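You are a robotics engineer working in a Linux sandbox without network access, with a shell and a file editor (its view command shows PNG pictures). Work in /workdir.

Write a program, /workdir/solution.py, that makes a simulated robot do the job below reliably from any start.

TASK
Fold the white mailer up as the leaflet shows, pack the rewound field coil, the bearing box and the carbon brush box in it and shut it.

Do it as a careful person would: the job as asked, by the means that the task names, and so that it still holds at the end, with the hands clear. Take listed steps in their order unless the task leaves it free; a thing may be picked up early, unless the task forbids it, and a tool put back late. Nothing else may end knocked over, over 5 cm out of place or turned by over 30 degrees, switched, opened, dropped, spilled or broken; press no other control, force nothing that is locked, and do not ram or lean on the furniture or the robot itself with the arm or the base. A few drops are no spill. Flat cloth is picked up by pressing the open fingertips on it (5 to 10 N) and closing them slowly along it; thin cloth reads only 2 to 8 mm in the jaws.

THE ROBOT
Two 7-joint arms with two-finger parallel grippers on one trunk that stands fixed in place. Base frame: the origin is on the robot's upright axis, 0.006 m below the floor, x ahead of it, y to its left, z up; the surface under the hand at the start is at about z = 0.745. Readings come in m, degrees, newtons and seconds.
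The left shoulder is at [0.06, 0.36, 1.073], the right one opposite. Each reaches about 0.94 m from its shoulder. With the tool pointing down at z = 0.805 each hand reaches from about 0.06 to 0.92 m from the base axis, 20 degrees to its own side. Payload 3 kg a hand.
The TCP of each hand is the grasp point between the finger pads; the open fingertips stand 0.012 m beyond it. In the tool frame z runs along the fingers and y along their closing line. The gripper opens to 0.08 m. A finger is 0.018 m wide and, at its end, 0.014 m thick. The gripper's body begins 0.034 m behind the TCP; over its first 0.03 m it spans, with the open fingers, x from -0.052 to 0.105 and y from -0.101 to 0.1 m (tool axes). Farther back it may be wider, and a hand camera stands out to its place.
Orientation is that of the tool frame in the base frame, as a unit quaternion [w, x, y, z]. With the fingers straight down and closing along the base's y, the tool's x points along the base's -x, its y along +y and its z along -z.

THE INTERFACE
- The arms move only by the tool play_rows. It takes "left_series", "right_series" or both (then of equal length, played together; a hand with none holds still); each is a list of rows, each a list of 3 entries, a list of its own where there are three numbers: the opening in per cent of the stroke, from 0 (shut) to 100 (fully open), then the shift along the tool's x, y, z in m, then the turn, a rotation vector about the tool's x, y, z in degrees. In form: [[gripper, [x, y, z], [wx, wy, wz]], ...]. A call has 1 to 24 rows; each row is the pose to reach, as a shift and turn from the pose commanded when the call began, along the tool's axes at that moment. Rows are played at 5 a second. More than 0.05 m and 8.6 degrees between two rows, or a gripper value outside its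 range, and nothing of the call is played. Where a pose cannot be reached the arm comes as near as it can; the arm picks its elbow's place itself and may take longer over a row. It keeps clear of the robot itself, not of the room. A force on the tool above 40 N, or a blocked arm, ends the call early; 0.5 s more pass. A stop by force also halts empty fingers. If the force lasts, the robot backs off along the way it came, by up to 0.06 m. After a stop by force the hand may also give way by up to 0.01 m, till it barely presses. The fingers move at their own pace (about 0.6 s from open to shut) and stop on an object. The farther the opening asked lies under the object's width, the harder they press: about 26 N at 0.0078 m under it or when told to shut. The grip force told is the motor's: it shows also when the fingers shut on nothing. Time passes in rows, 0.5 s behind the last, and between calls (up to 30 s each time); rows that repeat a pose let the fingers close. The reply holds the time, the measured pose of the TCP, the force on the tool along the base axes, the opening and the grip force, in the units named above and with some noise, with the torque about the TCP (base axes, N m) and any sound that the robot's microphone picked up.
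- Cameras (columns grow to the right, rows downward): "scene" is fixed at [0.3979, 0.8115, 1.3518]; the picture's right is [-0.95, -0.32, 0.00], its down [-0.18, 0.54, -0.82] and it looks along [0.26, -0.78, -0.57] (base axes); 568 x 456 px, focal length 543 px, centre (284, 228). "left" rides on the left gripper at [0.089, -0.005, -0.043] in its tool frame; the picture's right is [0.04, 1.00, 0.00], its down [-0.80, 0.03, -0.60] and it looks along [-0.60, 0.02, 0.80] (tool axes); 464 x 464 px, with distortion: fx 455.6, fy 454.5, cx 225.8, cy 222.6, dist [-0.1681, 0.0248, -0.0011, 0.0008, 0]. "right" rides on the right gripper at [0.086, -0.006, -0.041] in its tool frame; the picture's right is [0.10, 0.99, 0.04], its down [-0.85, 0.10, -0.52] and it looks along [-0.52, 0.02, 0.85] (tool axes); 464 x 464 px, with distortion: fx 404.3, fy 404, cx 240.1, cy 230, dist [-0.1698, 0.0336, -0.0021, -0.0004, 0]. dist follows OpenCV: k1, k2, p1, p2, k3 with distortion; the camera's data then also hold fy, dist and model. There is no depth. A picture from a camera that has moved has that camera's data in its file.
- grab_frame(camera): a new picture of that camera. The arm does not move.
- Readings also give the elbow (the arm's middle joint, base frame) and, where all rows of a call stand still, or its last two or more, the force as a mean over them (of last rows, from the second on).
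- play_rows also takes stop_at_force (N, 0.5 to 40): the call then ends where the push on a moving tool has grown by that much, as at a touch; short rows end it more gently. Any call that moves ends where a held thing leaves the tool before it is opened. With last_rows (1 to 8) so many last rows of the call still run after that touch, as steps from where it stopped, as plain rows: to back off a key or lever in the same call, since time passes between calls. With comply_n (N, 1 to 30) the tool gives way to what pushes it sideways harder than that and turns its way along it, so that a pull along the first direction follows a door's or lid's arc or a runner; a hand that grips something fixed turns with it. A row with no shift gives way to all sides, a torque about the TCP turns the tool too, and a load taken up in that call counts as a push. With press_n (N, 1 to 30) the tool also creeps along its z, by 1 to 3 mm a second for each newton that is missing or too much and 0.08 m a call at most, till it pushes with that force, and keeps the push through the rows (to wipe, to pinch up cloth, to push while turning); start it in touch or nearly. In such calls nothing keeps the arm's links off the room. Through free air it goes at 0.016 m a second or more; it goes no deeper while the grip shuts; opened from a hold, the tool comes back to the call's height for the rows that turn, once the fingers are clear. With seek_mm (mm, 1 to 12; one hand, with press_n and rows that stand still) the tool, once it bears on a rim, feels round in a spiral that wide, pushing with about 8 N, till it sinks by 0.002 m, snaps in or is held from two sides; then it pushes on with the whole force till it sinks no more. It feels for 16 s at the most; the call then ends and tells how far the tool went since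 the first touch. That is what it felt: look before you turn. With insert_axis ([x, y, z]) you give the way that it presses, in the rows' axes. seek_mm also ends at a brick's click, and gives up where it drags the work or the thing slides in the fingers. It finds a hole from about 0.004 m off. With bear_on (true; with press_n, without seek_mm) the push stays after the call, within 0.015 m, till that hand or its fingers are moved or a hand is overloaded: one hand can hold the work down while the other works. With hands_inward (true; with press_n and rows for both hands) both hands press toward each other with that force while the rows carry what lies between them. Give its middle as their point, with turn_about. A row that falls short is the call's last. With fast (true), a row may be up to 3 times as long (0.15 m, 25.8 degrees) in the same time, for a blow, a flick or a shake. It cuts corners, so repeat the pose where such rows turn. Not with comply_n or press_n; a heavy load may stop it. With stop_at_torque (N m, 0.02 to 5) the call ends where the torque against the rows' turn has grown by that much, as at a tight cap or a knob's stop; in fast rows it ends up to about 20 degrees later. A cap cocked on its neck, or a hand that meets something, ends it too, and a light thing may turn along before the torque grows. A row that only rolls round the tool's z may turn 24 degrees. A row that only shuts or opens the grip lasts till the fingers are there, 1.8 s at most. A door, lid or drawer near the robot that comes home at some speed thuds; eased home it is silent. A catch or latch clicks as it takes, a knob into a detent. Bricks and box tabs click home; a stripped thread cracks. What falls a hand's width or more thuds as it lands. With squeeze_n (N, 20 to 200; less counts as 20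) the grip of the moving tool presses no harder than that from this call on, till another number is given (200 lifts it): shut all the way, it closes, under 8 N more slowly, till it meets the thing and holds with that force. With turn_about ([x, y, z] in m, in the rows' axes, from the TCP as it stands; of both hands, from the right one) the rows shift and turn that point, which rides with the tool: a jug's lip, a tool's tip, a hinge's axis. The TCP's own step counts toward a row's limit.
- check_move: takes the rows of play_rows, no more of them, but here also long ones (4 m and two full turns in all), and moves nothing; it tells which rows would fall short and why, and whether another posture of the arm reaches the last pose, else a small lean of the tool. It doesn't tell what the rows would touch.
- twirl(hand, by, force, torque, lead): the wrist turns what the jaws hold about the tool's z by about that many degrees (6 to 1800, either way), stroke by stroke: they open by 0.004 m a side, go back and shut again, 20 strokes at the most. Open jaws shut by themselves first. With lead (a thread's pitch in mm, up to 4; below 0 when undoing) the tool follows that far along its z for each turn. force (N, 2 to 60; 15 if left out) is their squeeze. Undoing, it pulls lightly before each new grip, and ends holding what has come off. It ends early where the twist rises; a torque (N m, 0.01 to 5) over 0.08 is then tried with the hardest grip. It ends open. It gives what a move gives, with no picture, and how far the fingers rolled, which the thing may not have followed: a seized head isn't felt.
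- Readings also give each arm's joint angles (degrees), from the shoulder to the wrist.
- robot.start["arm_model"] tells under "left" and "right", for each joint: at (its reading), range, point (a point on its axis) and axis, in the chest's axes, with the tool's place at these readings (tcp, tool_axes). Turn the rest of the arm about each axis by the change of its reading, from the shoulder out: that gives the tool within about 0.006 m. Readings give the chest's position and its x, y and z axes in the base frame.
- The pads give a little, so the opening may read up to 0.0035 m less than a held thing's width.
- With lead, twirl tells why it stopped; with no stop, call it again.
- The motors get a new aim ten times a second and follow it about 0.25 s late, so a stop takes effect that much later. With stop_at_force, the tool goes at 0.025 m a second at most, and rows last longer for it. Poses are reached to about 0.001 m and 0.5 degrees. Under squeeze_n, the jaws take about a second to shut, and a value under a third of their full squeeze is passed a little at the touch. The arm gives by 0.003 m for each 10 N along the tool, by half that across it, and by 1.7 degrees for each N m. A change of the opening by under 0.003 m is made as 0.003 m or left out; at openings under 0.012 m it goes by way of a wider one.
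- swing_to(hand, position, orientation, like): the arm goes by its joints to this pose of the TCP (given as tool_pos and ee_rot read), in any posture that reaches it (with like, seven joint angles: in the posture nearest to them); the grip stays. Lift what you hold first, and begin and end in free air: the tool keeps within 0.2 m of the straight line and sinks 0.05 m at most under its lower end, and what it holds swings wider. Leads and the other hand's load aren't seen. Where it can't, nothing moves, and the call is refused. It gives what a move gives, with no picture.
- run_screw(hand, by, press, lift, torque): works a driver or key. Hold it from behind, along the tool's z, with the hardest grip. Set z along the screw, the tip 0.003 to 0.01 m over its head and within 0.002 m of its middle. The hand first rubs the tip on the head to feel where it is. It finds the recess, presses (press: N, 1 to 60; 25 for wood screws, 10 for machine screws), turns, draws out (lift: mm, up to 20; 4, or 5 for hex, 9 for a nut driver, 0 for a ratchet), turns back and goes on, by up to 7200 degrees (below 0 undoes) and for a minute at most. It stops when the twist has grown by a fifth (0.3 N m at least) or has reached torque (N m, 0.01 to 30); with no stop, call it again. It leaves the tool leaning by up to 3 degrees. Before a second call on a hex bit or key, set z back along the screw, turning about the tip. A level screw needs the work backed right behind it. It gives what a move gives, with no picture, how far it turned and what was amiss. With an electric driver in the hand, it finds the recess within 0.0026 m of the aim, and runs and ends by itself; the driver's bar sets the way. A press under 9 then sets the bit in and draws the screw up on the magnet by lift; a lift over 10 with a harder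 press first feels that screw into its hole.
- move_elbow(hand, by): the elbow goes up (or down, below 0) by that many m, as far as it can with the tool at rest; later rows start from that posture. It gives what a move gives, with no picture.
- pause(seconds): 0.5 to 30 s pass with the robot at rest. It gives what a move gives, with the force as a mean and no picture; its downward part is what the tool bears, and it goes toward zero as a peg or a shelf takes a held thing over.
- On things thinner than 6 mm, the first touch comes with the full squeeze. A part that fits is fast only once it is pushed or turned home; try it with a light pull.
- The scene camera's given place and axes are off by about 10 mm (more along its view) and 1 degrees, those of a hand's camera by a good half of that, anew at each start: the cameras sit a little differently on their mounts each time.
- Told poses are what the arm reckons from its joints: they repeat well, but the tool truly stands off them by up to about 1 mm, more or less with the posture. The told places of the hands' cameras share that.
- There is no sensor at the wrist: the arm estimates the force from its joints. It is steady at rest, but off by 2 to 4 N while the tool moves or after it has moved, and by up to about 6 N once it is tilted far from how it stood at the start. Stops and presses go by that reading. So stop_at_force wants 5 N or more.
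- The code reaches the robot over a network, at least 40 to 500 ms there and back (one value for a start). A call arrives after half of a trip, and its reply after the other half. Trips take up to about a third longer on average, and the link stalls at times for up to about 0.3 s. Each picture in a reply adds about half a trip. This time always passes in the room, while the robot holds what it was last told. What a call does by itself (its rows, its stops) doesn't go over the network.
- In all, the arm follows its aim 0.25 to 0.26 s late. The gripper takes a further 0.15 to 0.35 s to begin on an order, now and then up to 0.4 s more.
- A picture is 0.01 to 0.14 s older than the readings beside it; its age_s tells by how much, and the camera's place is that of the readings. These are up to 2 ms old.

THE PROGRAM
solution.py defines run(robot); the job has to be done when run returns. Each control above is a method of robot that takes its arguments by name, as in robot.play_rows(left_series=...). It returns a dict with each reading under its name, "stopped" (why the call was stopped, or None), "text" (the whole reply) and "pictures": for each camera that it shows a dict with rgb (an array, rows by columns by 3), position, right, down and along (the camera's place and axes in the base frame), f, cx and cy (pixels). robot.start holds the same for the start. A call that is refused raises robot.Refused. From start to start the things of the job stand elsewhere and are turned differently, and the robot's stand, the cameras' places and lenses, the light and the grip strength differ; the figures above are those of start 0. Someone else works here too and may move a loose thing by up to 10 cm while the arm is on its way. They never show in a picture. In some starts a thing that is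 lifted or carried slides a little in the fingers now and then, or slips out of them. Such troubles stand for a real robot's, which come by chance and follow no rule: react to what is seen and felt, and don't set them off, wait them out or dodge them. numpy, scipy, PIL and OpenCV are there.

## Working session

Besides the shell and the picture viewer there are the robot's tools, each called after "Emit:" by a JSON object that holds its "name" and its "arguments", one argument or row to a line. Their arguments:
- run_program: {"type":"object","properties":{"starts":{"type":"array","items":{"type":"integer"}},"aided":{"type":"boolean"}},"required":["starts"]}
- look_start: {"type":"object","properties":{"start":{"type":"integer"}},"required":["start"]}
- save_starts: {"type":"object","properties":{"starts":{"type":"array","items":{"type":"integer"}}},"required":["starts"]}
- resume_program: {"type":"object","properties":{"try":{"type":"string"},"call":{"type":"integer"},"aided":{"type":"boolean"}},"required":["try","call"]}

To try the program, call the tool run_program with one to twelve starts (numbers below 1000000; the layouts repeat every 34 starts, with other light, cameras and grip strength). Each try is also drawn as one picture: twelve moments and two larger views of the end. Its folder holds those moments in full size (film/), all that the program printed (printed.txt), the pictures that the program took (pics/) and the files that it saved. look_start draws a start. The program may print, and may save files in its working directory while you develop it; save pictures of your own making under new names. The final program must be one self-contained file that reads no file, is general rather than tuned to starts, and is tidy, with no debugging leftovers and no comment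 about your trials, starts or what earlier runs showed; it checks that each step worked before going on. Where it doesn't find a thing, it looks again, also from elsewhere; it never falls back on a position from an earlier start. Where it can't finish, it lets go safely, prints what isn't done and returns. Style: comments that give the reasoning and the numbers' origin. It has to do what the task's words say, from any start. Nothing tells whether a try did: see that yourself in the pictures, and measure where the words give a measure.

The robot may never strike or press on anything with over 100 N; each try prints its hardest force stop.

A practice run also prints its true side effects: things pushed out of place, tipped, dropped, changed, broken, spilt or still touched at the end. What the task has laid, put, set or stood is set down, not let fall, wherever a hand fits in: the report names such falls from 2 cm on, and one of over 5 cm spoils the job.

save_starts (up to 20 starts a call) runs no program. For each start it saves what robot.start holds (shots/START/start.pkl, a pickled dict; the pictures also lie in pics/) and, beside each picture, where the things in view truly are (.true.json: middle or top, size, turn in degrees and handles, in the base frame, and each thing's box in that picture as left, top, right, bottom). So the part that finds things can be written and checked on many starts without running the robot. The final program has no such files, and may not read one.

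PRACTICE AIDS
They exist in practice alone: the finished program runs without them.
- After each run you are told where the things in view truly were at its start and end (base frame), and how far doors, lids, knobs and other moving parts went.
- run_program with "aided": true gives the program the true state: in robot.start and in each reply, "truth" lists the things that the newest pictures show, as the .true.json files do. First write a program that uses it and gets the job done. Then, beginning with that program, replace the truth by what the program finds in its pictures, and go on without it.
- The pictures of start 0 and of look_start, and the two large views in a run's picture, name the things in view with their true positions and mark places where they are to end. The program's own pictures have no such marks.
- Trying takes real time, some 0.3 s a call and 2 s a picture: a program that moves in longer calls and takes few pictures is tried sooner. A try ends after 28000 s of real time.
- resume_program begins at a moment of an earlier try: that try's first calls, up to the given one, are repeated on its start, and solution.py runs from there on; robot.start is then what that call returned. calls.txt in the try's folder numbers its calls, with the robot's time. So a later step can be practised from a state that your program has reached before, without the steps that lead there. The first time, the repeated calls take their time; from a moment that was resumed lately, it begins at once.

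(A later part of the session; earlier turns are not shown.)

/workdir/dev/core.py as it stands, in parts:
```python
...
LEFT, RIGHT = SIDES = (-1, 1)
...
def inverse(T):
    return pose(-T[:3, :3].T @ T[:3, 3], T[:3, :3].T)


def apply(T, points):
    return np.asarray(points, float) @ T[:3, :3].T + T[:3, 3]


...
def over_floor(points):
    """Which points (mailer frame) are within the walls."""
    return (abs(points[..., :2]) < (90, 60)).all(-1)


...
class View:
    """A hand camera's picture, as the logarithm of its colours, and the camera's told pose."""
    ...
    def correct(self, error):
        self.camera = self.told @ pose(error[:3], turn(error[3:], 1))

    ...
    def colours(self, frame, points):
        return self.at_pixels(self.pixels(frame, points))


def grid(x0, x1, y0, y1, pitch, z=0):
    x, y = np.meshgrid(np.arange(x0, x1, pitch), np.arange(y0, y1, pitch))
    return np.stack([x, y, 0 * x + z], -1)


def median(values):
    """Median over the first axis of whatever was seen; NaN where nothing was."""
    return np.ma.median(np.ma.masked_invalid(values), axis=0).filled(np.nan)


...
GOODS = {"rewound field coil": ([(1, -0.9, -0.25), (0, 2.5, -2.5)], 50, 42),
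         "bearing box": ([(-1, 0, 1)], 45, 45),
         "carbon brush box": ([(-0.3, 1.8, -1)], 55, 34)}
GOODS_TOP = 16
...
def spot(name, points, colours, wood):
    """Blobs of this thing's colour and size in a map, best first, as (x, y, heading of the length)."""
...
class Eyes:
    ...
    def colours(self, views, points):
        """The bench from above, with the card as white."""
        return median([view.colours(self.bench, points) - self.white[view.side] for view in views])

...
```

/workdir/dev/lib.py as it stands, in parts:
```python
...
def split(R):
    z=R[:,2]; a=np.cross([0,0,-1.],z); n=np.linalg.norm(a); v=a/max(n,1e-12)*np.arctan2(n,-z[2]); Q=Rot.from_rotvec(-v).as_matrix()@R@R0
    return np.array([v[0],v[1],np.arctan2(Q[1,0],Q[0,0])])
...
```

```bash
cd /workdir && cat src/3_sight.py
```

```text
# ---------------------------------------------------------------- pictures

class View:
    """A hand camera's picture, as the logarithm of its colours, and the camera's told pose."""

    def __init__(self, side, picture, hand, width):
        self.side, self.lens = side, picture
        axes = np.array([picture[axis] for axis in ("right", "down", "along")]).T
        self.told = self.camera = pose(1000 * np.array(picture["position"]), axes)
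        self.log = np.log(cv2.GaussianBlur(np.float32(picture["rgb"]), (0, 0), 0.7) + 10)
        # The hand's own fingers are blanked out, with 8 mm to spare for the camera's error.
        hidden = np.zeros(self.log.shape[:2], np.uint8)
        for sign in SIDES:
            finger = [(x, sign * (width / 2 + y), z) for x in (-17, 17) for y, z in
                      ((-8, TIP + 8), (22, TIP + 8), (-8, -20), (34, -20))]
            cv2.fillConvexPoly(hidden, cv2.convexHull(np.int32(self.pixels(hand, finger))), 1)
        self.log[hidden > 0] = np.nan

    def correct(self, error):
        self.camera = self.told @ pose(error[:3], turn(error[3:], 1))

    def pixels(self, frame, points):
        local = apply(inverse(self.camera) @ frame, points)
        depth = np.maximum(local[..., 2], 1)
        x, y = local[..., 0] / depth, local[..., 1] / depth
        k1, k2, p1, p2, k3 = self.lens.get("dist", np.zeros(5))
        r = np.minimum(x * x + y * y, 1.2)   # far outside the picture the formula would fold back
        gain = 1 + k1 * r + k2 * r ** 2 + k3 * r ** 3 + 2 * p1 * np.clip(y, -1, 1) + 2 * p2 * np.clip(x, -1, 1)
        return np.stack([self.lens["f"] * (x * gain + p2 * r) + self.lens["cx"],
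                         self.lens.get("fy", self.lens["f"]) * (y * gain + p1 * r) + self.lens["cy"]], -1)

    def at_pixels(self, pixels):
        """Log colours at a table of pixels; NaN where the picture shows nothing."""
        return cv2.remap(self.log, np.float32(pixels), None, cv2.INTER_LINEAR, borderValue=(np.nan,) * 3)

    def colours(self, frame, points):
        return self.at_pixels(self.pixels(frame, points))


def grid(x0, x1, y0, y1, pitch, z=0):
    x, y = np.meshgrid(np.arange(x0, x1, pitch), np.arange(y0, y1, pitch))
    return np.stack([x, y, 0 * x + z], -1)


def median(values):
    """Median over the first axis of whatever was seen; NaN where nothing was."""
    return np.ma.median(np.ma.masked_invalid(values), axis=0).filled(np.nan)


# ---------------------------------------------------------------- fitting the mailer to pictures

# Wood lacks blue.  Taking off most of the red makes this measure nearly blind to shade.
PALENESS = np.float32([-0.7, 0, 1])
HIDDEN = 90   # the angle of a panel that is folded away, and so is not looked for


class Edges:
    """Points on those edges of the mailer that a view shows.  `free` ones stand against the
    background; the others are creases, or edges in front of more card."""

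    def __init__(self, view, frame, angles):
        self.view = view
        frames = np.array(list(panel_frames(angles).values()))
        self.eye = apply(inverse(frame), view.camera[:3, 3])
        owner, flat, along, outward = OUTLINE
        turns = frames[owner, :3, :3]
        points = np.einsum("nij,nj->ni", turns, flat) + frames[owner, :3, 3]
        # The cut edges are brown, so the white ends with the face that is turned to the camera.
        facing = np.sign(((self.eye - points) * turns[:, :, 2]).sum(1, keepdims=True)) * CARD / 2
        flat, points = flat + facing * (0, 0, 1), points + facing * turns[:, :, 2]
        across = np.cross(points - self.eye, np.einsum("nij,nj->ni", turns, along))
        across /= np.linalg.norm(across, axis=1, keepdims=True)
        across *= np.sign(np.einsum("ni,nij,nj->n", across, turns, outward))[:, None]
        within, beside, beyond = (self.depths(frames, points + d * across) for d in (-1.5, 3, 7))
        for depths in (within, beside):
            depths[owner, np.arange(len(owner))] = np.inf
        free = np.isinf(beyond.min(0))
        parallel = abs(np.einsum("ni,ni->n", frames[beyond.argmin(0), :3, 2], turns[:, :, 2])) > 0.9
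        keep = ((within.min(0) > -2) & (beyond.min(0) > -15) & (np.isinf(beside.min(0)) == free)
                & ~(parallel & (beyond.min(0) < 20)))
        self.owner, self.flat, self.points, self.across = owner[keep], flat[keep], points[keep], across[keep]
        self.free = free[keep]
        self.pixels = view.pixels(frame, self.points)
        self.normals = view.pixels(frame, self.points + self.across) - self.pixels
        self.normals /= np.linalg.norm(self.normals, axis=1, keepdims=True) + 1e-9

    def depths(self, frames, points):
        """How far behind each point its line of sight meets each panel; infinite if it misses."""
        depths = []
        for T, (_, _, _, outline) in zip(frames, PANELS.values()):
            eye, rays = apply(inverse(T), self.eye), (points - self.eye) @ T[:3, :3]
            t = (CARD / 2 - eye[2]) / (rays[:, 2] + 1e-9)
            normals = outward_normals(outline)
            hit = ((eye + t[:, None] * rays)[:, :2] @ normals.T < (outline * normals).sum(1) + 1).all(1)
            depths.append(np.where(hit & (t > 0), (t - 1) * np.linalg.norm(rays, axis=1), np.inf))
        return np.array(depths)

    def strengths(self, reach):
        """Offsets across the edges, in pixels, and how much of an edge each of them shows."""
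        offsets = np.arange(-reach - 1.5, reach + 1.6, 0.5)
        colours = self.view.at_pixels(self.pixels[:, None] + offsets[:, None] * self.normals[:, None])
        drop = colours[:, :-6] - colours[:, 6:]
        # Against the bench, blue drops by 0.4 and more; card on card differs by about 0.15.
        outer = np.minimum(drop[..., 2] / 0.4, drop @ PALENESS / 0.12)
        return offsets[3:-3], np.where(self.free[:, None], np.maximum(outer, 0), abs(drop[..., 1]) / 0.15)


def agreement(views, frame, angles, reach):
    """For each edge point in sight: from -1 if the pictures show no edge near it to 1 if they do."""
    best = np.concatenate([Edges(view, frame, angles).strengths(reach)[1].max(1) for view in views])
    return 2 * np.minimum(best[np.isfinite(best)], 1) - 1


def merit(views, frame, angles):
    """How much of the pictures this state of the mailer explains, beyond chance."""
    return sum(agreement(views, frame, angles, 3) - 0.2)


def search_mailer(views, frame, angles, xs, ys, yaws):
    """Of these shifts and turns of `frame`, the one that has most card just inside the mailer's
    outline and least just outside."""
    shifts = np.array([(x, y, 0) for x in xs for y in ys])
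    band = 0.7 * (xs[1] - xs[0])
    scores = np.zeros((len(yaws), len(shifts)))
    for view in views:
        edges = Edges(view, frame, angles)
        steady = edges.free & (edges.points[:, 2] < 70)   # the open lid sways too much to go by
        points, across = edges.points[steady][::3], edges.across[steady][::3]
        for score, yaw in zip(scores, yaws):
            inside, outside = (view.colours(frame, shifts[:, None] + (points + d * across) @ turn("z", yaw).T)
                               for d in (-band, band))
            score += np.nansum(np.clip((inside - outside) @ PALENESS, -0.3, 0.3), axis=1)
    yaw, shift = np.unravel_index(scores.argmax(), scores.shape)
    return frame @ flat_pose(*shifts[shift, :2], yaws[yaw])


def fit_mailer(views, frame, angles, reaches, creases=(), errors=None):
    """Draw the model's edges onto the nearest ones in the pictures, by shifting and turning the
    mailer, by bending `creases` and, if they are given, by changing the cameras' `errors`."""
    for reach in reaches:
        found = []
        for view in views:
            edges = Edges(view, frame, angles)
            offsets, strengths = edges.strengths(reach)
            strengths = np.nan_to_num(strengths) * (1 - 0.4 * (offsets / (reach + 2)) ** 2)
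            found.append((edges, offsets[strengths.argmax(1)], np.minimum(strengths.max(1), 1)))

        def changed(p):
            bent = {name: angles.get(name, 0) + d for name, d in zip(creases, p[3:])}
            moved = errors and {side: errors[side] + d for side, d in zip(SIDES, p[-12:].reshape(2, 6))}
            return frame @ flat_pose(*p[:3]), {**angles, **bent}, moved

        def misfit(p):
            new_frame, new_angles, new_errors = changed(p)
            frames = np.array(list(panel_frames(new_angles).values()))
            terms = [p / 30]
            for edges, offset, weight in found:
                if errors:
                    edges.view.correct(new_errors[edges.view.side])
                T = frames[edges.owner]
                pixels = edges.view.pixels(new_frame, np.einsum("nij,nj->ni", T[:, :3, :3], edges.flat) + T[:, :3, 3])
                miss = ((pixels - edges.pixels) * edges.normals).sum(1) - offset
                terms.append(weight * miss / np.sqrt(1 + (2 * miss / reach) ** 2))   # strays count little
            # The cameras are said to be off by about 5 mm and half a degree.
            return np.concatenate(terms + [3 * e / np.repeat((5, 0.5), 3) for e in (new_errors or {}).values()])

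        best = least_squares(misfit, np.zeros(3 + len(creases) + 12 * bool(errors)), method="lm").x
        misfit(best)
        frame, angles, errors = changed(best)
    return frame, angles, errors


def read_mailer(views, frame, angles, guess, shifts):
    """The mailer's frame and angles.  Creases in `guess` may stand anyhow; other half folded ones
    may have swayed; flat and locked ones stay as they were."""
    angles = angles | guess
    frame = search_mailer(views, frame, angles, shifts, shifts, shifts / 3)
    loose = [name for name in PANELS if 0 < angles[name] < 80 or guess.get(name, HIDDEN) != HIDDEN]
    for name in loose:
        trials = range(111, -1, -3) if name in guess else angles[name] + np.arange(-18, 19, 3)
        angles = max((angles | {name: angle} for angle in trials), key=partial(merit, views, frame))
    return fit_mailer(views, frame, angles, (6, 4, 3, 2), loose)[:2]


# ---------------------------------------------------------------- finding the goods

# name: (weights on log red, green and blue, each row of which has to come out high; length; width).
# The weights set the thing off from wood and card; the coil's second row rules out plain red.
GOODS = {"rewound field coil": ([(1, -0.9, -0.25), (0, 2.5, -2.5)], 50, 42),
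         "bearing box": ([(-1, 0, 1)], 45, 45),
         "carbon brush box": ([(-0.3, 1.8, -1)], 55, 34)}
GOODS_TOP = 16


def morph(image, how, size, shape=cv2.MORPH_ELLIPSE):
    return cv2.morphologyEx(np.float32(image), how, cv2.getStructuringElement(shape, (int(size) | 1,) * 2))


def spot(name, points, colours, wood):
    """Blobs of this thing's colour and size in a map, best first, as (x, y, heading of the length)."""
    weights, length, width = GOODS[name]
    mm = 1 / (points[0, 1, 0] - points[0, 0, 0])
    likeness = np.fmax((colours @ np.transpose(weights)).min(-1), max(min(weights @ wood), 0))
    likeness = morph(cv2.GaussianBlur(likeness, (0, 0), mm), cv2.MORPH_CLOSE, 26 * mm)   # fills print and tapes
    likeness -= morph(likeness, cv2.MORPH_OPEN, 70 * mm, cv2.MORPH_RECT)                 # drops larger things
    core = morph(likeness, cv2.MORPH_OPEN, 22 * mm)                                      # drops thinner ones
    found = []
    while core.max() > 0.05:
        peak = np.unravel_index(core.argmax(), core.shape)
        labels = ndimage.label(morph(likeness > core[peak] / 2, cv2.MORPH_OPEN, 9 * mm) + (core >= core[peak]))[0]
        blob = labels == labels[peak]
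        (x, y), size, heading = cv2.minAreaRect(np.float32(points[blob][:, :2]))
        misfit = max(abs(max(size) - length - 3), abs(min(size) - width - 2))   # a side face shows too
        if misfit < 16:
            found.append((core[peak] * (1 - misfit / 20), (x, y, heading + 90 * (size[1] > size[0]))))
        core[morph(blob, cv2.MORPH_DILATE, 30 * mm) > 0] = 0
    return [np.array(place) for _, place in sorted(found, reverse=True)]


# ---------------------------------------------------------------- looking

SHOULDER = (360, 60)   # the right one, in the bench frame
BENCH_MAP = grid(-700, 700, 200, 1000, 2)


def stretch(side, x, y):
    return np.hypot(x - side * SHOULDER[0], y - SHOULDER[1])


def nearer_hand(x):
    return RIGHT if x > 0 else LEFT


class Eyes:
    """What the hand cameras have found out about the bench, the mailer and the goods."""

    def __init__(self, arms):
        self.arms = arms
        self.errors = {side: np.zeros(6) for side in SIDES}
        self.bench = BENCH   # till its true height has been felt
        self.mailer, self.angles = None, dict.fromkeys(PANELS, 0)
        self.white = self.wood = None
        self.places = {}

    def view(self, side):
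        picture = self.arms.call("grab_frame", camera=NAME[side])["pictures"][NAME[side]]
        view = View(side, picture, self.arms.measured(side), self.arms.opening(side))
        view.correct(self.errors[side])
        return view

    def views_from(self, frame, poses):
        self.arms.frame = frame
        views = []
        for T in poses:
            self.arms.move_both({side: mirrored(T, side) for side in SIDES}, dict.fromkeys(SIDES, OPEN),
                                over=ABOVE_ALL, hold=1)
            views += [self.view(side) for side in SIDES]
            self.arms.unwind()
        return views

    def survey(self, x=250):
        """Three views from each hand, which together cover all of the bench that is within reach."""
        return self.views_from(self.bench, [pose((x, 380, 500), tool(camera, 0, -7)) for camera in (120, 85, 45)])

    def colours(self, views, points):
        """The bench from above, with the card as white."""
        return median([view.colours(self.bench, points) - self.white[view.side] for view in views])

    def find_blank(self, views):
        rough = search_mailer(views, self.bench, {}, np.arange(-400, 401, 20), np.arange(340, 821, 20),
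                              np.arange(0, 360, 6))
        self.mailer = fit_mailer(views, rough, {}, (16, 10, 6, 3))[0]

    def calibrate(self, views):
        """The flat blank serves as a target: it tells how the cameras really sit, and their colour casts."""
        self.mailer[2, 3] = self.bench[2, 3]
        self.mailer, _, self.errors = fit_mailer(views, self.mailer, {}, (16, 10, 6, 3, 2), (), self.errors)
        if not agreement(views, self.mailer, {}, 2).mean() > 0.2:
            raise Setback("the flat blank is not to be seen")
        self.white = {side: median(np.vstack([view.colours(self.mailer, grid(-220, 220, -50, 50, 10)).reshape(-1, 3)
                                              for view in views if view.side == side])) for side in SIDES}
        colours = self.colours(views, BENCH_MAP[::4, ::4])
        self.wood = median(colours[colours[..., 0] - colours[..., 2] > 0.2])

    def bare_wood(self, views):
        """Where the map shows the bench's own hue, and a frame on its front edge, ahead of the robot."""
        hue, wood = np.diff(self.colours(views, BENCH_MAP)), np.diff(self.wood)
        bare = np.linalg.norm(hue - wood, axis=-1) < 0.55 * np.linalg.norm(wood)
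        bare = morph(morph(bare, cv2.MORPH_CLOSE, 3), cv2.MORPH_OPEN, 7) > 0
        x, y, _ = BENCH_MAP[1:][bare[1:] & ~bare[:-1] & np.isfinite(hue[:-1, :, 0])].T
        slopes, offsets = np.linspace(-0.25, 0.25, 101), np.arange(200, 600, 6)
        votes = np.array([np.histogram(y - slope * x, offsets)[0] for slope in slopes])
        slope, offset = np.unravel_index(votes.argmax(), votes.shape)
        return bare, flat_pose(0, offsets[offset] + 3, np.degrees(np.arctan(slopes[slope])))

    def look_at(self, name, x, y):
        """Look down on a place from 350 mm; where the thing lies, if it is within 150 mm of there."""
        side = nearer_hand(x)
        self.arms.frame = self.bench
        # The camera looks 35 degrees ahead of the fingers; far out, the wrist cannot undo all of that.
        R = tool(90, 0, np.interp(stretch(side, x, y), (600, 750, 850), (-25, -5, 15)))
        self.arms.move_both({side: at((x, y, GOODS_TOP), R, (-110, 0, 245)), -side: mirrored(ASIDE, -side)},
                            {side: OPEN}, over=ABOVE_ALL, hold=1)
        self.arms.unwind()
        points = grid(x - 180, x + 180, y - 180, y + 180, 1, GOODS_TOP)
        colours = self.colours([self.view(side)], points)
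        shaded = over_floor(apply(inverse(self.mailer) @ self.bench, points)) & np.isfinite(colours[..., 1])
        if shaded.any():
            colours[shaded] -= np.median(colours[shaded, 1])   # as bright as if the floor had full light
        return next(iter(spot(name, points, colours, self.wood)), None)

    def likely_places(self, name):
        yield from self.places.get(name, [])[:3]
        for x in (250, 400):
            points = BENCH_MAP + (0, 0, GOODS_TOP)
            yield from spot(name, points, self.colours(self.survey(x), points), self.wood)[:3]

    def find(self, name):
        for x, y, *_ in self.likely_places(name):
            place = self.look_at(name, x, y) if stretch(nearer_hand(x), x, y) < 900 else None
            if place is not None:
                self.places[name] = [place]
                return place
        raise Setback(f"the {name} is nowhere to be seen")

    def watch(self, *guesses):
        """Look at the mailer from both ends, and update its place and angles.  A guess names the
        creases that the last step has bent, with their likely angles; the best one is taken."""
        for T in (pose((170, -30, 310), tool(20, 5)), pose((200, -90, 420), tool(40))):
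            views = self.views_from(self.mailer, [T])
            for shifts in (np.arange(-16, 17, 4), np.arange(-130, 131, 10)):   # it may have been shoved
                fits = [read_mailer(views, self.mailer, self.angles, guess, shifts) for guess in guesses or [{}]]
                best = max(fits, key=lambda fit: merit(views, *fit))
                if agreement(views, *best, 2).mean() > 0.4:
                    self.mailer, self.angles = best
                    self.arms.frame = self.mailer
                    return
        raise Setback("the mailer does not look as it should")
```

```bash
cd /workdir && cat src/6_job.py && cat dev/finds.py
```

```text
# ---------------------------------------------------------------- the job

ATTEMPTS = 6


class Job:
    """Each step looks before it acts and raises Setback if it fails, so that it can be begun again."""

    def __init__(self, robot):
        self.arms = Arms(robot)
        self.eyes = Eyes(self.arms)
        self.setbacks = []               # of the step in hand
        self.room = self.inland = None   # maps: how far it is to other people's things and to the bench's edge
        self.brink = self.goal = None    # where the mailer lies for its first fold and for the others
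        self.free_ends = [RIGHT, LEFT, 0]

    def mailer(self):
        return inverse(self.eyes.bench) @ self.eyes.mailer

    def mailer_near(self, place, x, y, degrees):
        off = inverse(place) @ self.mailer()
        return abs(off[0, 3]) < x and abs(off[1, 3]) < y and abs(yaw_of(off)) < degrees

    def take_stock(self):
        eyes = self.eyes
        views = eyes.survey(250 + 40 * len(self.setbacks))
        eyes.find_blank(views)
        eyes.calibrate(views)
        eyes.bench = shifted(eyes.bench, z=feel_bench(self.arms, eyes.bare_wood(views)[0]))
        eyes.calibrate(views)
        bare, edge = eyes.bare_wood(views)
        self.inland = apply(inverse(edge), BENCH_MAP)[..., 1]
        points = BENCH_MAP + (0, 0, GOODS_TOP)
        colours = eyes.colours(views, points)
        eyes.places = {name: spot(name, points, colours, eyes.wood) for name in GOODS}
        ours = np.zeros(bare.shape, np.uint8)
        for *_, outline in PANELS.values():
            corners = apply(self.mailer(), np.pad(outline, ((0, 0), (0, 1))))
            cv2.fillConvexPoly(ours, np.int32((corners - BENCH_MAP[0, 0])[:, :2] / 2), 1)
        for places in eyes.places.values():
            for place in places[:1]:
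                ours[distance_from(place) < 45] = 1
        self.room = distance_to(~bare & (distance_to(ours > 0) > 25) & (self.inland > 25))
        # First the front wall (124 from the middle) is to overhang by 30.  Then all lies on the
        # bench again, as near to the middle of the arms' reach as the edge allows.
        self.brink = edge @ pose((50, 94, 0))
        self.goal = flat_pose(0, edge[1, 3] + np.interp(edge[1, 3], (290, 400, 460), (160, 130, 105)), 3)

    def in_the_way(self, points):
        """How deep these points lie in the space that the blank and the hands will sweep."""
        start, end = (apply(T, BLANK_MIDDLE) for T in (self.mailer(), self.brink))
        x, y, _ = np.moveaxis(abs(apply(inverse(self.goal), points)), -1, 0)
        return np.max([300 - np.linalg.norm(points - middle, axis=-1) for middle in np.linspace(start, end, 5)]
                      + [np.minimum(410 - x, 170 - y), 335 - x], axis=0)

    def take(self, name, place):
        """One obstruction may mean that the thing has been moved; after two, its other sides are tried."""
        crosswise = sum(isinstance(setback, Obstructed) for setback in self.setbacks) in (2, 3)
        return pick_up(self.arms, name, place, crosswise)

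    def clear_away(self, name):
        """If the thing is in the way, put it on the nearest free spot that the same hand reaches."""
        places = self.eyes.places
        place = self.eyes.find(name)
        if self.in_the_way(np.array([*place[:2], 0])) < 5:
            return
        side = nearer_hand(place[0])
        shortfalls = [self.in_the_way(BENCH_MAP) + 5, (120 - self.room) / 2, 2 * (55 - self.inland),
                      stretch(side, BENCH_MAP[..., 0], BENCH_MAP[..., 1]) - 750, -side * BENCH_MAP[..., 0]]
        shortfalls += [90 - distance_from(other) for key in GOODS if key != name for other in places[key][:1]]
        x, y, _ = best_point(distance_from(place) + 30 * np.maximum(shortfalls, 0).sum(0))
        self.take(name, place)
        places[name].insert(0, np.array([x, y]))
        park(self.arms, side, name, x, y)

    def square_blank(self):
        eyes = self.eyes
        for _ in range(4):
            eyes.find_blank(eyes.views_from(eyes.bench, [pose((250, 380, 500), tool(55, 0, -7))]))
            if self.mailer_near(self.brink, 20, 10, 4):
                eyes.calibrate(eyes.views_from(eyes.mailer, [pose((120, -110, 330), tool(115, 10, -8)),
                                                             pose((240, -70, 350), tool(60, 0, -8)),
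                                                             pose((170, 60, 330), tool(5))]))
                return eyes.watch()
            slide_blank(self.arms, self.mailer(), self.brink)
        raise Setback("the blank does not follow the fingers")

    def fold(self, action, expected):
        """Make a fold and see that it stays.  Free creases come to rest within 20 degrees of the
        `expected` angles, and locked ones within 8."""
        hidden = {name: angle for name, angle in expected.items() if angle == HIDDEN}

        def stays(*guesses):
            self.eyes.watch(expected, *guesses)
            return all(self.eyes.angles[name] > angle - (8 if angle == UPRIGHT else 20)
                       for name, angle in expected.items() if name not in hidden)

        undone = {name: 0 if name in hidden else self.eyes.angles[name] for name in expected}
        if not (self.setbacks and stays(undone)):
            action()
            if not stays():
                raise Setback("it did not stay folded")
        self.eyes.angles |= hidden

    def front(self):
        if not self.mailer_near(self.brink, 40, 14, 6):
            self.square_blank()
        fold_front(self.arms)

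    def back(self):
        fold_back(self.arms, self.eyes.angles, self.eyes.bench @ self.goal)
        self.eyes.mailer = self.arms.frame

    def in_place(self, action, *arguments):
        """Before the action, fetch the open mailer back by its front wall if it has been shoved off."""
        arms, eyes = self.arms, self.eyes
        if eyes.angles["lid"] < 15 and not self.mailer_near(self.goal, 40, 25, 10):
            grip = pinch_front_wall(arms, LEFT, min(eyes.angles["front"], UPRIGHT))
            arms.frame = eyes.mailer = eyes.bench @ self.goal
            arms.move(LEFT, grip, step=10)
            arms.let_go()
            eyes.watch()
        action(arms, eyes.angles, *arguments)

    def first_side(self, arms, angles):
        if angles["front"] < 63:   # a crease stays anywhere within 13 degrees; this is too low to be caught
            push_front_in(arms)
            self.eyes.watch()
        lock_first_side(arms, self.eyes.angles)

    def put_in(self, name):
        """Look and act till the thing is seen to lie well.  If it slips on the way, it may land anywhere."""
        arms, eyes = self.arms, self.eyes
        for _ in range(5):
            place = eyes.find(name)
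            lies = inverse(self.mailer()) @ flat_pose(*place)
            x, y, heading = *lies[:2, 3], yaw_of(lies)
            if over_floor(lies[:3, 3]):
                end = round(x / 55)
                if clear_of_lid(name, x, y, heading):
                    self.free_ends = [free for free in self.free_ends if free != end]
                    return
                eyes.watch()
                drag(arms, (x, y), place_in_row(end, 60))
            elif abs(x) < 210 and abs(y) < 40:
                eyes.watch()
                drag(arms, (x, y), (np.sign(x) * 260, -20))
            else:
                side = self.take(name, place)
                middle = self.mailer()[:2, 3]
                eyes.places[name] = [place, (place[:2] + middle) / 2, middle]
                arms.frame = eyes.mailer
                pack(arms, side, name, self.free_ends[0])
                eyes.places[name].reverse()
        raise Setback("it does not lie well in the mailer")

    def shut(self):
        shut = {"lid": UPRIGHT} | dict.fromkeys(["tuck", ("wing", LEFT), ("wing", RIGHT)], HIDDEN)
        self.eyes.watch(*[shut, dict.fromkeys(shut, 0)] * bool(self.setbacks))
        self.in_place(shut_lid)
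        self.eyes.watch(shut)
        if self.eyes.angles["lid"] < UPRIGHT - 8:
            raise Setback("it has sprung up again")

    def steps(self):
        """In the leaflet's order.  The angles are those at which the creases come to rest."""
        def locked(side):
            inside = [(name, side) for name in ("top", "inner", "front ear", "back ear")]
            return dict.fromkeys(["front", "back", ("outer", side)], UPRIGHT) | dict.fromkeys(inside, HIDDEN)

        def fold(expected, *action):
            return partial(self.fold, partial(self.in_place, *action), expected)

        yield "finding the blank", self.take_stock
        for name in GOODS:
            yield f"making room where the {name} lies", partial(self.clear_away, name)
        yield "laying the blank square", self.square_blank
        yield "folding the front wall up", partial(self.fold, self.front, {"front": 67})
        yield "folding the back wall up", partial(self.fold, self.back, {"back": 61})
        for side in (RIGHT, LEFT):
            ears = {("front ear", side): 70, ("back ear", side): 70}
            yield f"folding the {NAME[side]} ears in", fold(ears, fold_ears, side)
        yield "creasing the right wall", fold({("outer", RIGHT): 45, "front": 68}, crease_first_side)
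        yield "locking the right wall", fold(locked(RIGHT), self.first_side)
        yield "locking the left wall", fold(locked(LEFT), lock_second_side)
        for name in GOODS:
            yield f"packing the {name}", partial(self.put_in, name)
        yield "shutting the lid", self.shut

    def carry_out(self, what, step):
        self.setbacks = []
        while len(self.setbacks) < ATTEMPTS:
            try:
                step()
                return True
            except Setback as setback:
                print(f"While {what}: {setback}")
                self.setbacks.append(setback)
                self.arms.let_go()
        return False


def run(robot):
    job = Job(robot)
    steps = list(job.steps())
    while steps and job.carry_out(*steps[0]):
        steps.pop(0)
    print("Not done: " + ", ".join(what for what, _ in steps) if steps else "The mailer is folded, packed and shut.")
import sys,pickle,glob; sys.path.insert(0,'/workdir/dev')
import core
from core import *
def load(pats):
    for d in sorted(sum([glob.glob(p) for p in pats],[])):
        try: F=pickle.load(open(d+'/log.pkl','rb'))['finds']
        except Exception: continue
        for name,x,y,args,err,bench,white,wood,t in F:
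            v=View(*args); v.correct(err); pts=grid(x-180,x+180,y-180,y+180,1,GOODS_TOP)
            col=median([v.colours(bench,pts)-white[v.side]])
            yield d.split('/')[-1],name,pts,col,wood,(apply(inverse(bench),np.array(t['centre'])*1000) if t else None),t
if __name__=='__main__':
    ims=[]
    for d,name,pts,col,wood,p,t in load(sys.argv[1:]):
        if 'brush' in name and abs(p[0])<60 and abs(pts[180,180,0])<100:
            lk=np.nan_to_num((col@np.transpose(GOODS[name][0])).min(-1))
            a=np.uint8(np.clip(np.nan_to_num(np.exp(col))*200,0,255))[::-1,:,::-1]
            b=cv2.applyColorMap(np.uint8(np.clip(lk*200,0,255)),cv2.COLORMAP_JET)[::-1]
            ims.append(np.vstack([a[90:270,60:300],b[90:270,60:300]])); print(d,spot(name,pts,col,wood)[:1],np.round(GOODS[name][0]@wood,2))
    cv2.imwrite('/workdir/tmp/a.png',np.hstack(ims[:6]))
```

```bash
cd /workdir && grep -n "==\|##" runs/097_start72/out.txt | sed -n 1,60p; cat dev/aid.py
```

```text
4:== 9 calibrate q0.97 at -26,463,29d err -0.6,0.1,-10.5/0.5
10:== 15 calibrate q0.98 at -26,462,30d err -0.3,0.6,0.0/-0.3
12:== 17 look field -278,477,126 err 1,-2,0d
25:== 30 look box 278,572,140 err -3,-2,0d
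38:== 43 look brush 424,466,104 err -3,-1,0d
58:== 72 calibrate q0.97 at 57,391,-2d err -0.3,-0.4,0.0/0.2
60:== 75 watch q0.98 0s moved 0,-1,-0d err -0.2,0.3,0.0/0.2 
72:== 88 watch q0.83 1s moved 0,2,-0d err 0.0,-0.1,0.0/0.3 F=69
94:== 113 watch q0.73 1s moved -1,-3,0d err 0.4,0.4,0.0/-0.3 B=64
104:== 126 watch q0.78 1s moved 0,0,0d err 0.9,0.5,0.0/0.6 F=62 rfe=70 rbe=72
114:== 139 watch q0.85 2s moved 0,0,0d err 0.4,0.4,0.0/0.5 lfe=73 lbe=74
131:== 159 watch q0.78 2s moved -9,1,6d err 0.8,0.8,0.0/0.0 F=67 rfe=74(69) ro=47
177:== 208 watch q0.63 2s moved 0,3,0d err 0.6,0.3,0.0/0.9 F=89 B=88 lbe=75(70) rfe=90 rbe=90 ro=90 rt=90 ri=90
213:== 245 watch q0.66 1s moved 1,-2,-0d err 0.4,0.9,0.0/-0.0 lfe=90 lbe=90 lo=90 lt=90 li=90
215:== 247 look field -416,462,90 err 0,-2,0d
228:== 261 look field 32,456,100 err 0,-1,0d
230:== 263 look box 331,648,90 err -1,-2,0d
243:== 277 look box -55,441,100 err 1,0,0d
245:== 279 look brush 426,467,104 err -1,0,0d
259:== 293 look brush None
261:== 295 look brush None
263:== 297 look brush None
268:== 308 look brush None
275:== 321 look brush None
277:== 323 look brush None
278:## While packing the carbon brush box: the carbon brush box is nowhere to be seen
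288:== 333 look brush None
290:== 335 look brush None
292:== 337 look brush None
297:== 348 look brush None
299:== 350 look brush None
301:== 352 look brush None
306:== 363 look brush None
307:## While packing the carbon brush box: the carbon brush box is nowhere to be seen
317:== 373 look brush None
319:== 375 look brush None
321:== 377 look brush None
326:== 388 look brush None
331:== 399 look brush None
332:## While packing the carbon brush box: the carbon brush box is nowhere to be seen
342:== 409 look brush None
344:== 411 look brush None
346:== 413 look brush None
351:== 424 look brush None
353:== 426 look brush None
359:== 438 look brush None
361:== 440 look brush None
362:## While packing the carbon brush box: the carbon brush box is nowhere to be seen
372:== 450 look brush None
374:== 452 look brush None
376:== 454 look brush None
381:== 465 look brush None
386:== 476 look brush None
387:## While packing the carbon brush box: the carbon brush box is nowhere to be seen
397:== 486 look brush None
399:== 488 look brush None
401:== 490 look brush None
406:== 501 look brush None
411:== 512 look brush None
412:## While packing the carbon brush box: the carbon brush box is nowhere to be seen
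"""development harness: logs every move (with the truth when aided) and every watch"""
import core,time,sys,pickle,traceback,builtins
from core import *
LONG={'front wall':'front','back wall':'back','lid':'lid','tuck flap':'tuck'}; SH={'front':'F','back':'B','lid':'L','tuck':'T','floor':'_'}
for s in SIDES:
    for a,k,b in (('front ear','front ear','fe'),('back ear','back ear','be'),('outer wall','outer','o'),('wall top','top','t'),('inner wall','inner','i'),('lid wing','wing','w')):
        LONG[NAME[s]+' '+a]=(k,s); SH[k,s]=NAME[s][0]+b
class S: n=0; ang={}; shown={}; box=None; things={}; log=[]; watches=[]; fresh=set(); cheat=False; job=None; states={}; finds=[]
def out(*a):
    with open('out.txt','a') as f: builtins.print(*a,file=f)
def both(*a): out('##',*a); builtins.print(*a)
core.print=both
f=lambda v,d=0:','.join(f'{round(float(x),d)+0.:.{d}f}' for x in v)
def absorb(truth):
    T={t['name']:t for t in truth}; S.things.update(T)
    a={LONG[n[13:]]:t['now'] for n,t in T.items() if 'now' in t and n[13:] in LONG}
    if 'white mailer' in T:
        A=[(0,0,1.5)]; B=[T['white mailer']['centre']]
        for n,p in {'front wall':(0,-61.5),'back wall':(0,61.5),'left outer wall':(-98,0),'right outer wall':(98,0)}.items():
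            if 'white mailer '+n in T: A.append((*p,1.5)); B.append(T['white mailer '+n]['pivot'])
        A=np.array(A); B=np.array(B)*1000
        R=turn('z',T['white mailer']['yaw']) if np.linalg.matrix_rank(A-A.mean(0))<2 else Rotation.align_vectors(B-B.mean(0),A-A.mean(0))[0].as_matrix()
        S.box=pose(B.mean(0)-R@A.mean(0),R)
        for k,sg in (('front',-1),('back',1)):
            for side in ('left','right'):
                t=T.get(f'white mailer {side} {k} ear')
                if t and k not in a: v=R.T@t['axis']*(sg if side=='left' else -sg); a[k]=np.degrees(np.arctan2(v[2],sg*v[1]))
    S.ang.update(a); S.fresh|=set(a)
Arms.tip=lambda a,side:apply(inverse(a.frame)@a.measured(side),(0,0,TIP))
_call=Arms.call
def call(a,control,**k):
    old=a.reading; r=_call(a,control,**k); S.n+=1
    if control=='swing_to': h=k['hand']; out('   ~',S.n,h,f(old[h+'_joint angles']),'>',f(r[h+'_joint angles']),f(1000*(np.array(r[h+'_tool_pos'])-k['position']),1))
    if 'truth' in r: absorb(r['truth'])
    x={p:q for p,q in r.items() if ('out of reach' in p or p in('stopped','heard')) and q}
    if x and 'as was asked' not in str(x): out('   !',S.n,str(x)[:200],*([f(r[NAME[s]+'_joint angles']) for s in SIDES] if 'reach' in str(x) else []))
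    return r
Arms.call=call
_play=Arms.play
def play(a,rows,options):
    try: return _play(a,rows,options)
    finally:
        fr=[x for x in traceback.extract_stack() if x.name not in('play','move','move_both','nudge','jaws','feel_down')][-1]
        o=f'{S.n} {fr.name}:{fr.lineno%100}'
        for s in SIDES:
            if s in rows or np.linalg.norm(a.force(s)-S.shown.get(('F',s),0))>5: S.shown['F',s]=a.force(s); o+=f' {NAME[s][0].upper()}[{f(a.tip(s))} F{f(a.force(s))} g{a.opening(s):.1f}'+(f'/{g:.0f}N' if (g:=a.reading[NAME[s]+'_gripper_force'])>1.5 else '')+']'
        if S.box is not None and S.job.eyes.mailer is not None:
            D=inverse(S.job.eyes.mailer)@S.box; b=f'{f(D[:3,3])}/{f(turn_vector(D[:3,:3]))}'
            if b!=S.shown.get('box'): o+=' box '+b; S.shown['box']=b
            ch={k:v for k,v in S.ang.items() if abs(v-S.shown.get(k,0))>2.4}; S.shown.update(ch); o+=' '+' '.join(f'{SH[k]}={v:.0f}' for k,v in ch.items())
        out(o); S.log.append(dict(n=S.n,told=dict(a.told),width=dict(a.width),frame=a.frame,box=S.box,ang=dict(S.ang),meas={s:a.measured(s) for s in SIDES},w={s:a.opening(s) for s in SIDES},q={s:a.reading[NAME[s]+'_joint angles'] for s in SIDES}))
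Arms.play=play
_view=Eyes.view
def view(e,side):
    v=_view(e,side); v.args=(side,v.lens,e.arms.measured(side),e.arms.opening(side)); v.err=e.errors[side].copy(); S.last=v; return v
Eyes.view=view
_vf=Eyes.views_from
def vf(e,*a): S.views=_vf(e,*a); return S.views
Eyes.views_from=vf
_watch=Eyes.watch
def watch(e,*g):
    before=(e.mailer.copy(),dict(e.angles)); j=S.job; t=time.process_time()
    try: _watch(e,*g)
    finally:
        S.watches.append(dict(n=S.n,views=[(v.args,v.err) for v in S.views],before=before,guesses=g,box=S.box,ang=dict(S.ang),white=e.white,wood=e.wood,after=(e.mailer,dict(e.angles))))
        D=inverse(before[0])@e.mailer; o=f'== {S.n} watch q{agreement(S.views,e.mailer,e.angles,2).mean():.2f} {time.process_time()-t:.0f}s moved {f(D[:2,3])},{turn_vector(D[:3,:3])[2]:.0f}d'
        if S.box is not None: D=inverse(e.mailer)@S.box; o+=f' err {f(D[:3,3],1)}/{turn_vector(D[:3,:3])[2]:.1f}'
        out(o,' '.join(f'{SH[k]}={v:.0f}'+(f'({S.ang[k]:.0f})' if abs(S.ang.get(k,v)-v)>4 else '') for k,v in e.angles.items() if abs(v-before[1][k])>4 or abs(S.ang.get(k,v)-v)>4))
    S.states[S.n]=pickle.dumps(({k:v for k,v in vars(e).items() if k!='arms'},{k:v for k,v in vars(j).items() if k not in('arms','eyes')},e.arms.told,e.arms.width,e.arms.frame,S.ang,S.shown))
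Eyes.watch=watch
_cal=Eyes.calibrate
def cal(e,views):
    r=_cal(e,views); B=inverse(e.bench)@e.mailer; o=f'== {S.n} calibrate q{agreement(views,e.mailer,{},2).mean():.2f} at {f(B[:2,3])},{turn_vector(B[:3,:3])[2]:.0f}d'
    if S.box is not None: D=inverse(e.mailer)@S.box; o+=f' err {f(D[:3,3],1)}/{turn_vector(D[:3,:3])[2]:.1f}'
    out(o); return r
Eyes.calibrate=cal
_look=Eyes.look_at
def look(e,name,x,y):
    p=_look(e,name,x,y); o=f'== {S.n} look {name.split()[1]} {p if p is None else f(p)}'; t=S.things.get(name)
    if t and p is not None: o+=f' err {f(p[:2]-apply(inverse(e.bench),np.array(t["centre"])*1000)[:2])},{wrapped(p[2]-t["yaw"]-90,90):.0f}d'
    S.finds.append((name,x,y,S.last.args,S.last.err,e.bench,e.white,e.wood,t)); out(o); return p
Eyes.look_at=look
_init=Job.__init__
def init(j,robot): _init(j,robot); S.job=j
Job.__init__=init
def guarded(fn):
    try: fn()
    finally: pickle.dump(dict(log=S.log,watches=S.watches,states=S.states,finds=S.finds),open('log.pkl','wb'))
def resume(robot,folder,call):
    j=Job(robot); E,J,j.arms.told,j.arms.width,j.arms.frame,S.ang,S.shown=pickle.loads(pickle.load(open(f'/workdir/runs/{folder}/log.pkl','rb'))['states'][call])
    vars(j.eyes).update(E); vars(j).update(J); j.arms.frame=j.eyes.mailer; S.n=call; return j
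def resume_mid(robot,folder,watch_folder,watch_call,call):
    """resume between watches: job state from an earlier watch, arm aims from the move log"""
    j=resume(robot,watch_folder,watch_call); r=[r for r in pickle.load(open(f'/workdir/runs/{folder}/log.pkl','rb'))['log'] if r['n']==call][-1]
    S.n=call; S.ang=r['ang']; S.box=r['box']; j.arms.frame=r['frame']; j.arms.told=r.get('told',r['meas']); j.arms.width=r.get('width',r['w']); return j
```

View /workdir/runs/097_start72/pics/566_left.png

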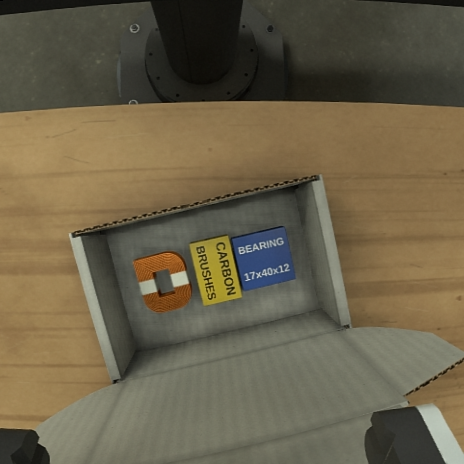

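```bash
cd /workdir && cat > dev/finds.py <<'E'
import sys,pickle,glob; sys.path.insert(0,'/workdir/dev')
import core
from core import *
def load(pats):
    for d in sorted(sum([glob.glob(p) for p in pats],[])):
        try: L=pickle.load(open(d+'/log.pkl','rb')); F=L['finds']
        except Exception: continue
        M=[w['after'][0] for w in L['watches'] if w['after'][1][('outer',LEFT)]>80]
        for i,(name,x,y,args,err,bench,white,wood,t) in enumerate(F):
            v=View(*args); v.correct(err); pts=grid(x-180,x+180,y-180,y+180,1,GOODS_TOP)
            col=median([v.colours(bench,pts)-white[v.side]])
            yield d.split('/')[-1],name,pts,col,wood,(apply(inverse(bench),np.array(t['centre'])*1000) if t else None),t,(inverse(M[0])@bench if M else None)
def show(name,col,wood):
    lk=np.nan_to_num((col@np.transpose(GOODS[name][0])).min(-1))
    a=np.uint8(np.clip(np.nan_to_num(np.exp(col))*200,0,255))[::-1,:,::-1]
    b=cv2.applyColorMap(np.uint8(np.clip(lk*150,0,255)),cv2.COLORMAP_JET)[::-1]
    return np.vstack([a[90:270,60:300],b[90:270,60:300]])
E
cat > tmp/t.py <<'E'
import sys; sys.path.insert(0,'/workdir/dev')
from finds import *
ims=[]
for d,name,pts,col,wood,p,t,B in load(['runs/097_start72','runs/097_start70','runs/097_start71']):
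    if 'brush' in name and abs(p[0])<60 and abs(pts[180,180,0])<100 and len([1 for dd,_ in ims if dd==d])<2:
        sh=over_floor(apply(B,pts))&np.isfinite(col[...,1]); m=np.median(col[sh,1]); col[sh]-=m
        print(d,m,spot(name,pts,col,wood)[:1],np.round(GOODS[name][0]@wood,2),wood)
        i,j=int(p[1]-pts[0,0,1]),int(p[0]-pts[0,0,0])
        print(np.round(col[i,j-20:j+70:3]@np.array(GOODS[name][0][0]),2))
        print(np.round(col[i+12,j-20:j+70:3]@np.array(GOODS[name][0][0]),2))
        print(np.round(col[i+12,j-20:j+70:6],2))
        ims.append((d,show(name,col,wood)))
cv2.imwrite('/workdir/tmp/a.png',np.hstack([i for _,i in ims]))
E
python3 tmp/t.py
```

```text
097_start70 -0.6083627 [] [-0.01] [-0.27374315 -0.4480579  -0.71757364]
[-0.21  0.55  1.09  0.76  0.69  0.86  1.11  1.16  1.13  0.88  0.78  0.99
  1.1   0.46 -0.14 -0.02  0.33  0.34  0.33  0.33  0.23 -0.04 -0.07 -0.08
 -0.1   0.15  0.31  0.31  0.31  0.29]
[-0.1   0.73  1.07  0.91  0.97  1.1   1.32  1.35  1.24  0.87  0.68  1.07
  1.15  0.3  -0.14 -0.15  0.42  0.46  0.44  0.44  0.44  0.36  0.34  0.33
  0.3   0.39  0.43  0.46  0.46  0.28]
[[-0.22 -0.25 -0.28]
 [ 0.48  0.38 -0.53]
 [ 0.5   0.4  -0.4 ]
 [ 0.52  0.42 -0.72]
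 [ 0.53  0.42 -0.63]
 [ 0.13  0.01 -0.69]
 [ 0.53  0.42 -0.55]
 [-0.21 -0.23 -0.22]
 [ 0.36 -0.25 -0.97]
 [ 0.34 -0.26 -1.02]
 [ 0.32 -0.28 -1.05]
 [ 0.33 -0.26 -0.92]
 [ 0.31 -0.29 -0.91]
 [ 0.31 -0.29 -1.05]
 [ 0.28 -0.34 -1.16]]
097_start71 -0.655355 [array([ -1.55397606, 540.2890625 ,  92.20259809])] [0.27] [-0.21394289 -0.3172145  -0.7719976 ]
[-0.21  0.38  0.96  0.71  0.65  0.78  0.97  0.98  0.97  0.72  0.68  0.81
  0.94  0.38 -0.12 -0.1  -0.05  0.27  0.28  0.27  0.27  0.08 -0.14 -0.14
 -0.17 -0.16  0.19  0.2   0.19  0.16]
[-0.16  0.54  0.95  0.8   0.8   0.91  1.09  1.1   1.06  0.81  0.54  0.9
  0.96  0.24 -0.05 -0.04 -0.12  0.08  0.06  0.06  0.04 -0.15 -0.19 -0.23
 -0.26 -0.25  0.01  0.02  0.04 -0.02]
[[-0.3  -0.3  -0.3 ]
 [ 0.68  0.49 -0.28]
 [ 0.55  0.37 -0.29]
 [ 0.67  0.48 -0.43]
 [ 0.67  0.47 -0.42]
 [ 0.07 -0.11 -0.76]
 [ 0.64  0.45 -0.34]
 [-0.1  -0.1  -0.11]
 [-0.08 -0.37 -0.52]
 [ 0.2  -0.33 -0.72]
 [ 0.13 -0.42 -0.83]
 [-0.26 -0.64 -0.89]
 [-0.33 -0.73 -0.95]
 [ 0.14 -0.37 -0.72]
 [ 0.1  -0.39 -0.77]]
097_start72 -0.7874179 [] [-0.] [-0.146487   -0.35710907 -0.594491  ]
[-0.64  0.75  1.05  0.7   0.65  0.85  1.13  1.16  1.1   0.69  0.69  0.86
  1.1   0.47 -0.14 -0.06  0.3   0.37  0.38  0.45  0.4  -0.04 -0.09 -0.09
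 -0.08  0.05  0.49  0.55  0.55  0.56]
[ 0.37  1.1   0.99  0.98  0.88  1.11  1.26  1.27  1.    0.62  0.86  1.17
  0.81 -0.1  -0.15  0.19  0.32  0.33  0.37  0.39  0.09 -0.03 -0.07 -0.1
 -0.1   0.25  0.35  0.34  0.32  0.31]
[[-0.18 -0.27 -0.79]
 [ 0.3   0.15 -0.8 ]
 [ 0.32  0.19 -0.63]
 [ 0.65  0.53 -0.51]
 [ 0.37  0.23 -0.7 ]
 [ 0.34  0.2  -0.6 ]
 [ 0.51  0.41 -0.22]
 [-0.21 -0.31 -0.35]
 [ 0.5   0.27  0.01]
 [ 0.72  0.66  0.6 ]
 [ 0.16  0.16  0.15]
 [-0.09 -0.1  -0.07]
 [-0.24 -0.25 -0.28]
 [ 0.65  0.67  0.66]
 [ 0.61  0.62  0.61]]
097_start72 -0.7218957 [] [-0.] [-0.146487   -0.35710907 -0.594491  ]
[-0.55  0.3   1.08  0.82  0.61  0.73  1.06  1.15  1.15  0.89  0.7   0.82
  1.09  0.78 -0.08 -0.08  0.2   0.37  0.35  0.36  0.4   0.09 -0.08 -0.08
 -0.09 -0.07  0.4   0.57  0.56  0.54]
[-0.36  0.99  0.99  0.84  0.84  1.02  1.26  1.26  1.06  0.68  0.7   1.1
  1.02  0.12 -0.14  0.12  0.32  0.29  0.32  0.35  0.25 -0.02 -0.04 -0.07
 -0.12  0.09  0.34  0.35  0.33  0.31]
[[-0.77 -0.73 -0.72]
 [ 0.5   0.38 -0.46]
 [ 0.57  0.46 -0.18]
 [ 0.65  0.53 -0.51]
 [ 0.61  0.49 -0.36]
 [-0.03 -0.17 -1.  ]
 [ 0.64  0.53 -0.27]
 [-0.2  -0.24 -0.23]
 [ 0.42  0.06 -0.33]
 [ 0.58  0.45  0.31]
 [ 0.5   0.48  0.46]
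 [-0.05 -0.04 -0.02]
 [-0.22 -0.24 -0.25]
 [ 0.66  0.67  0.67]
 [ 0.61  0.63  0.62]]
```

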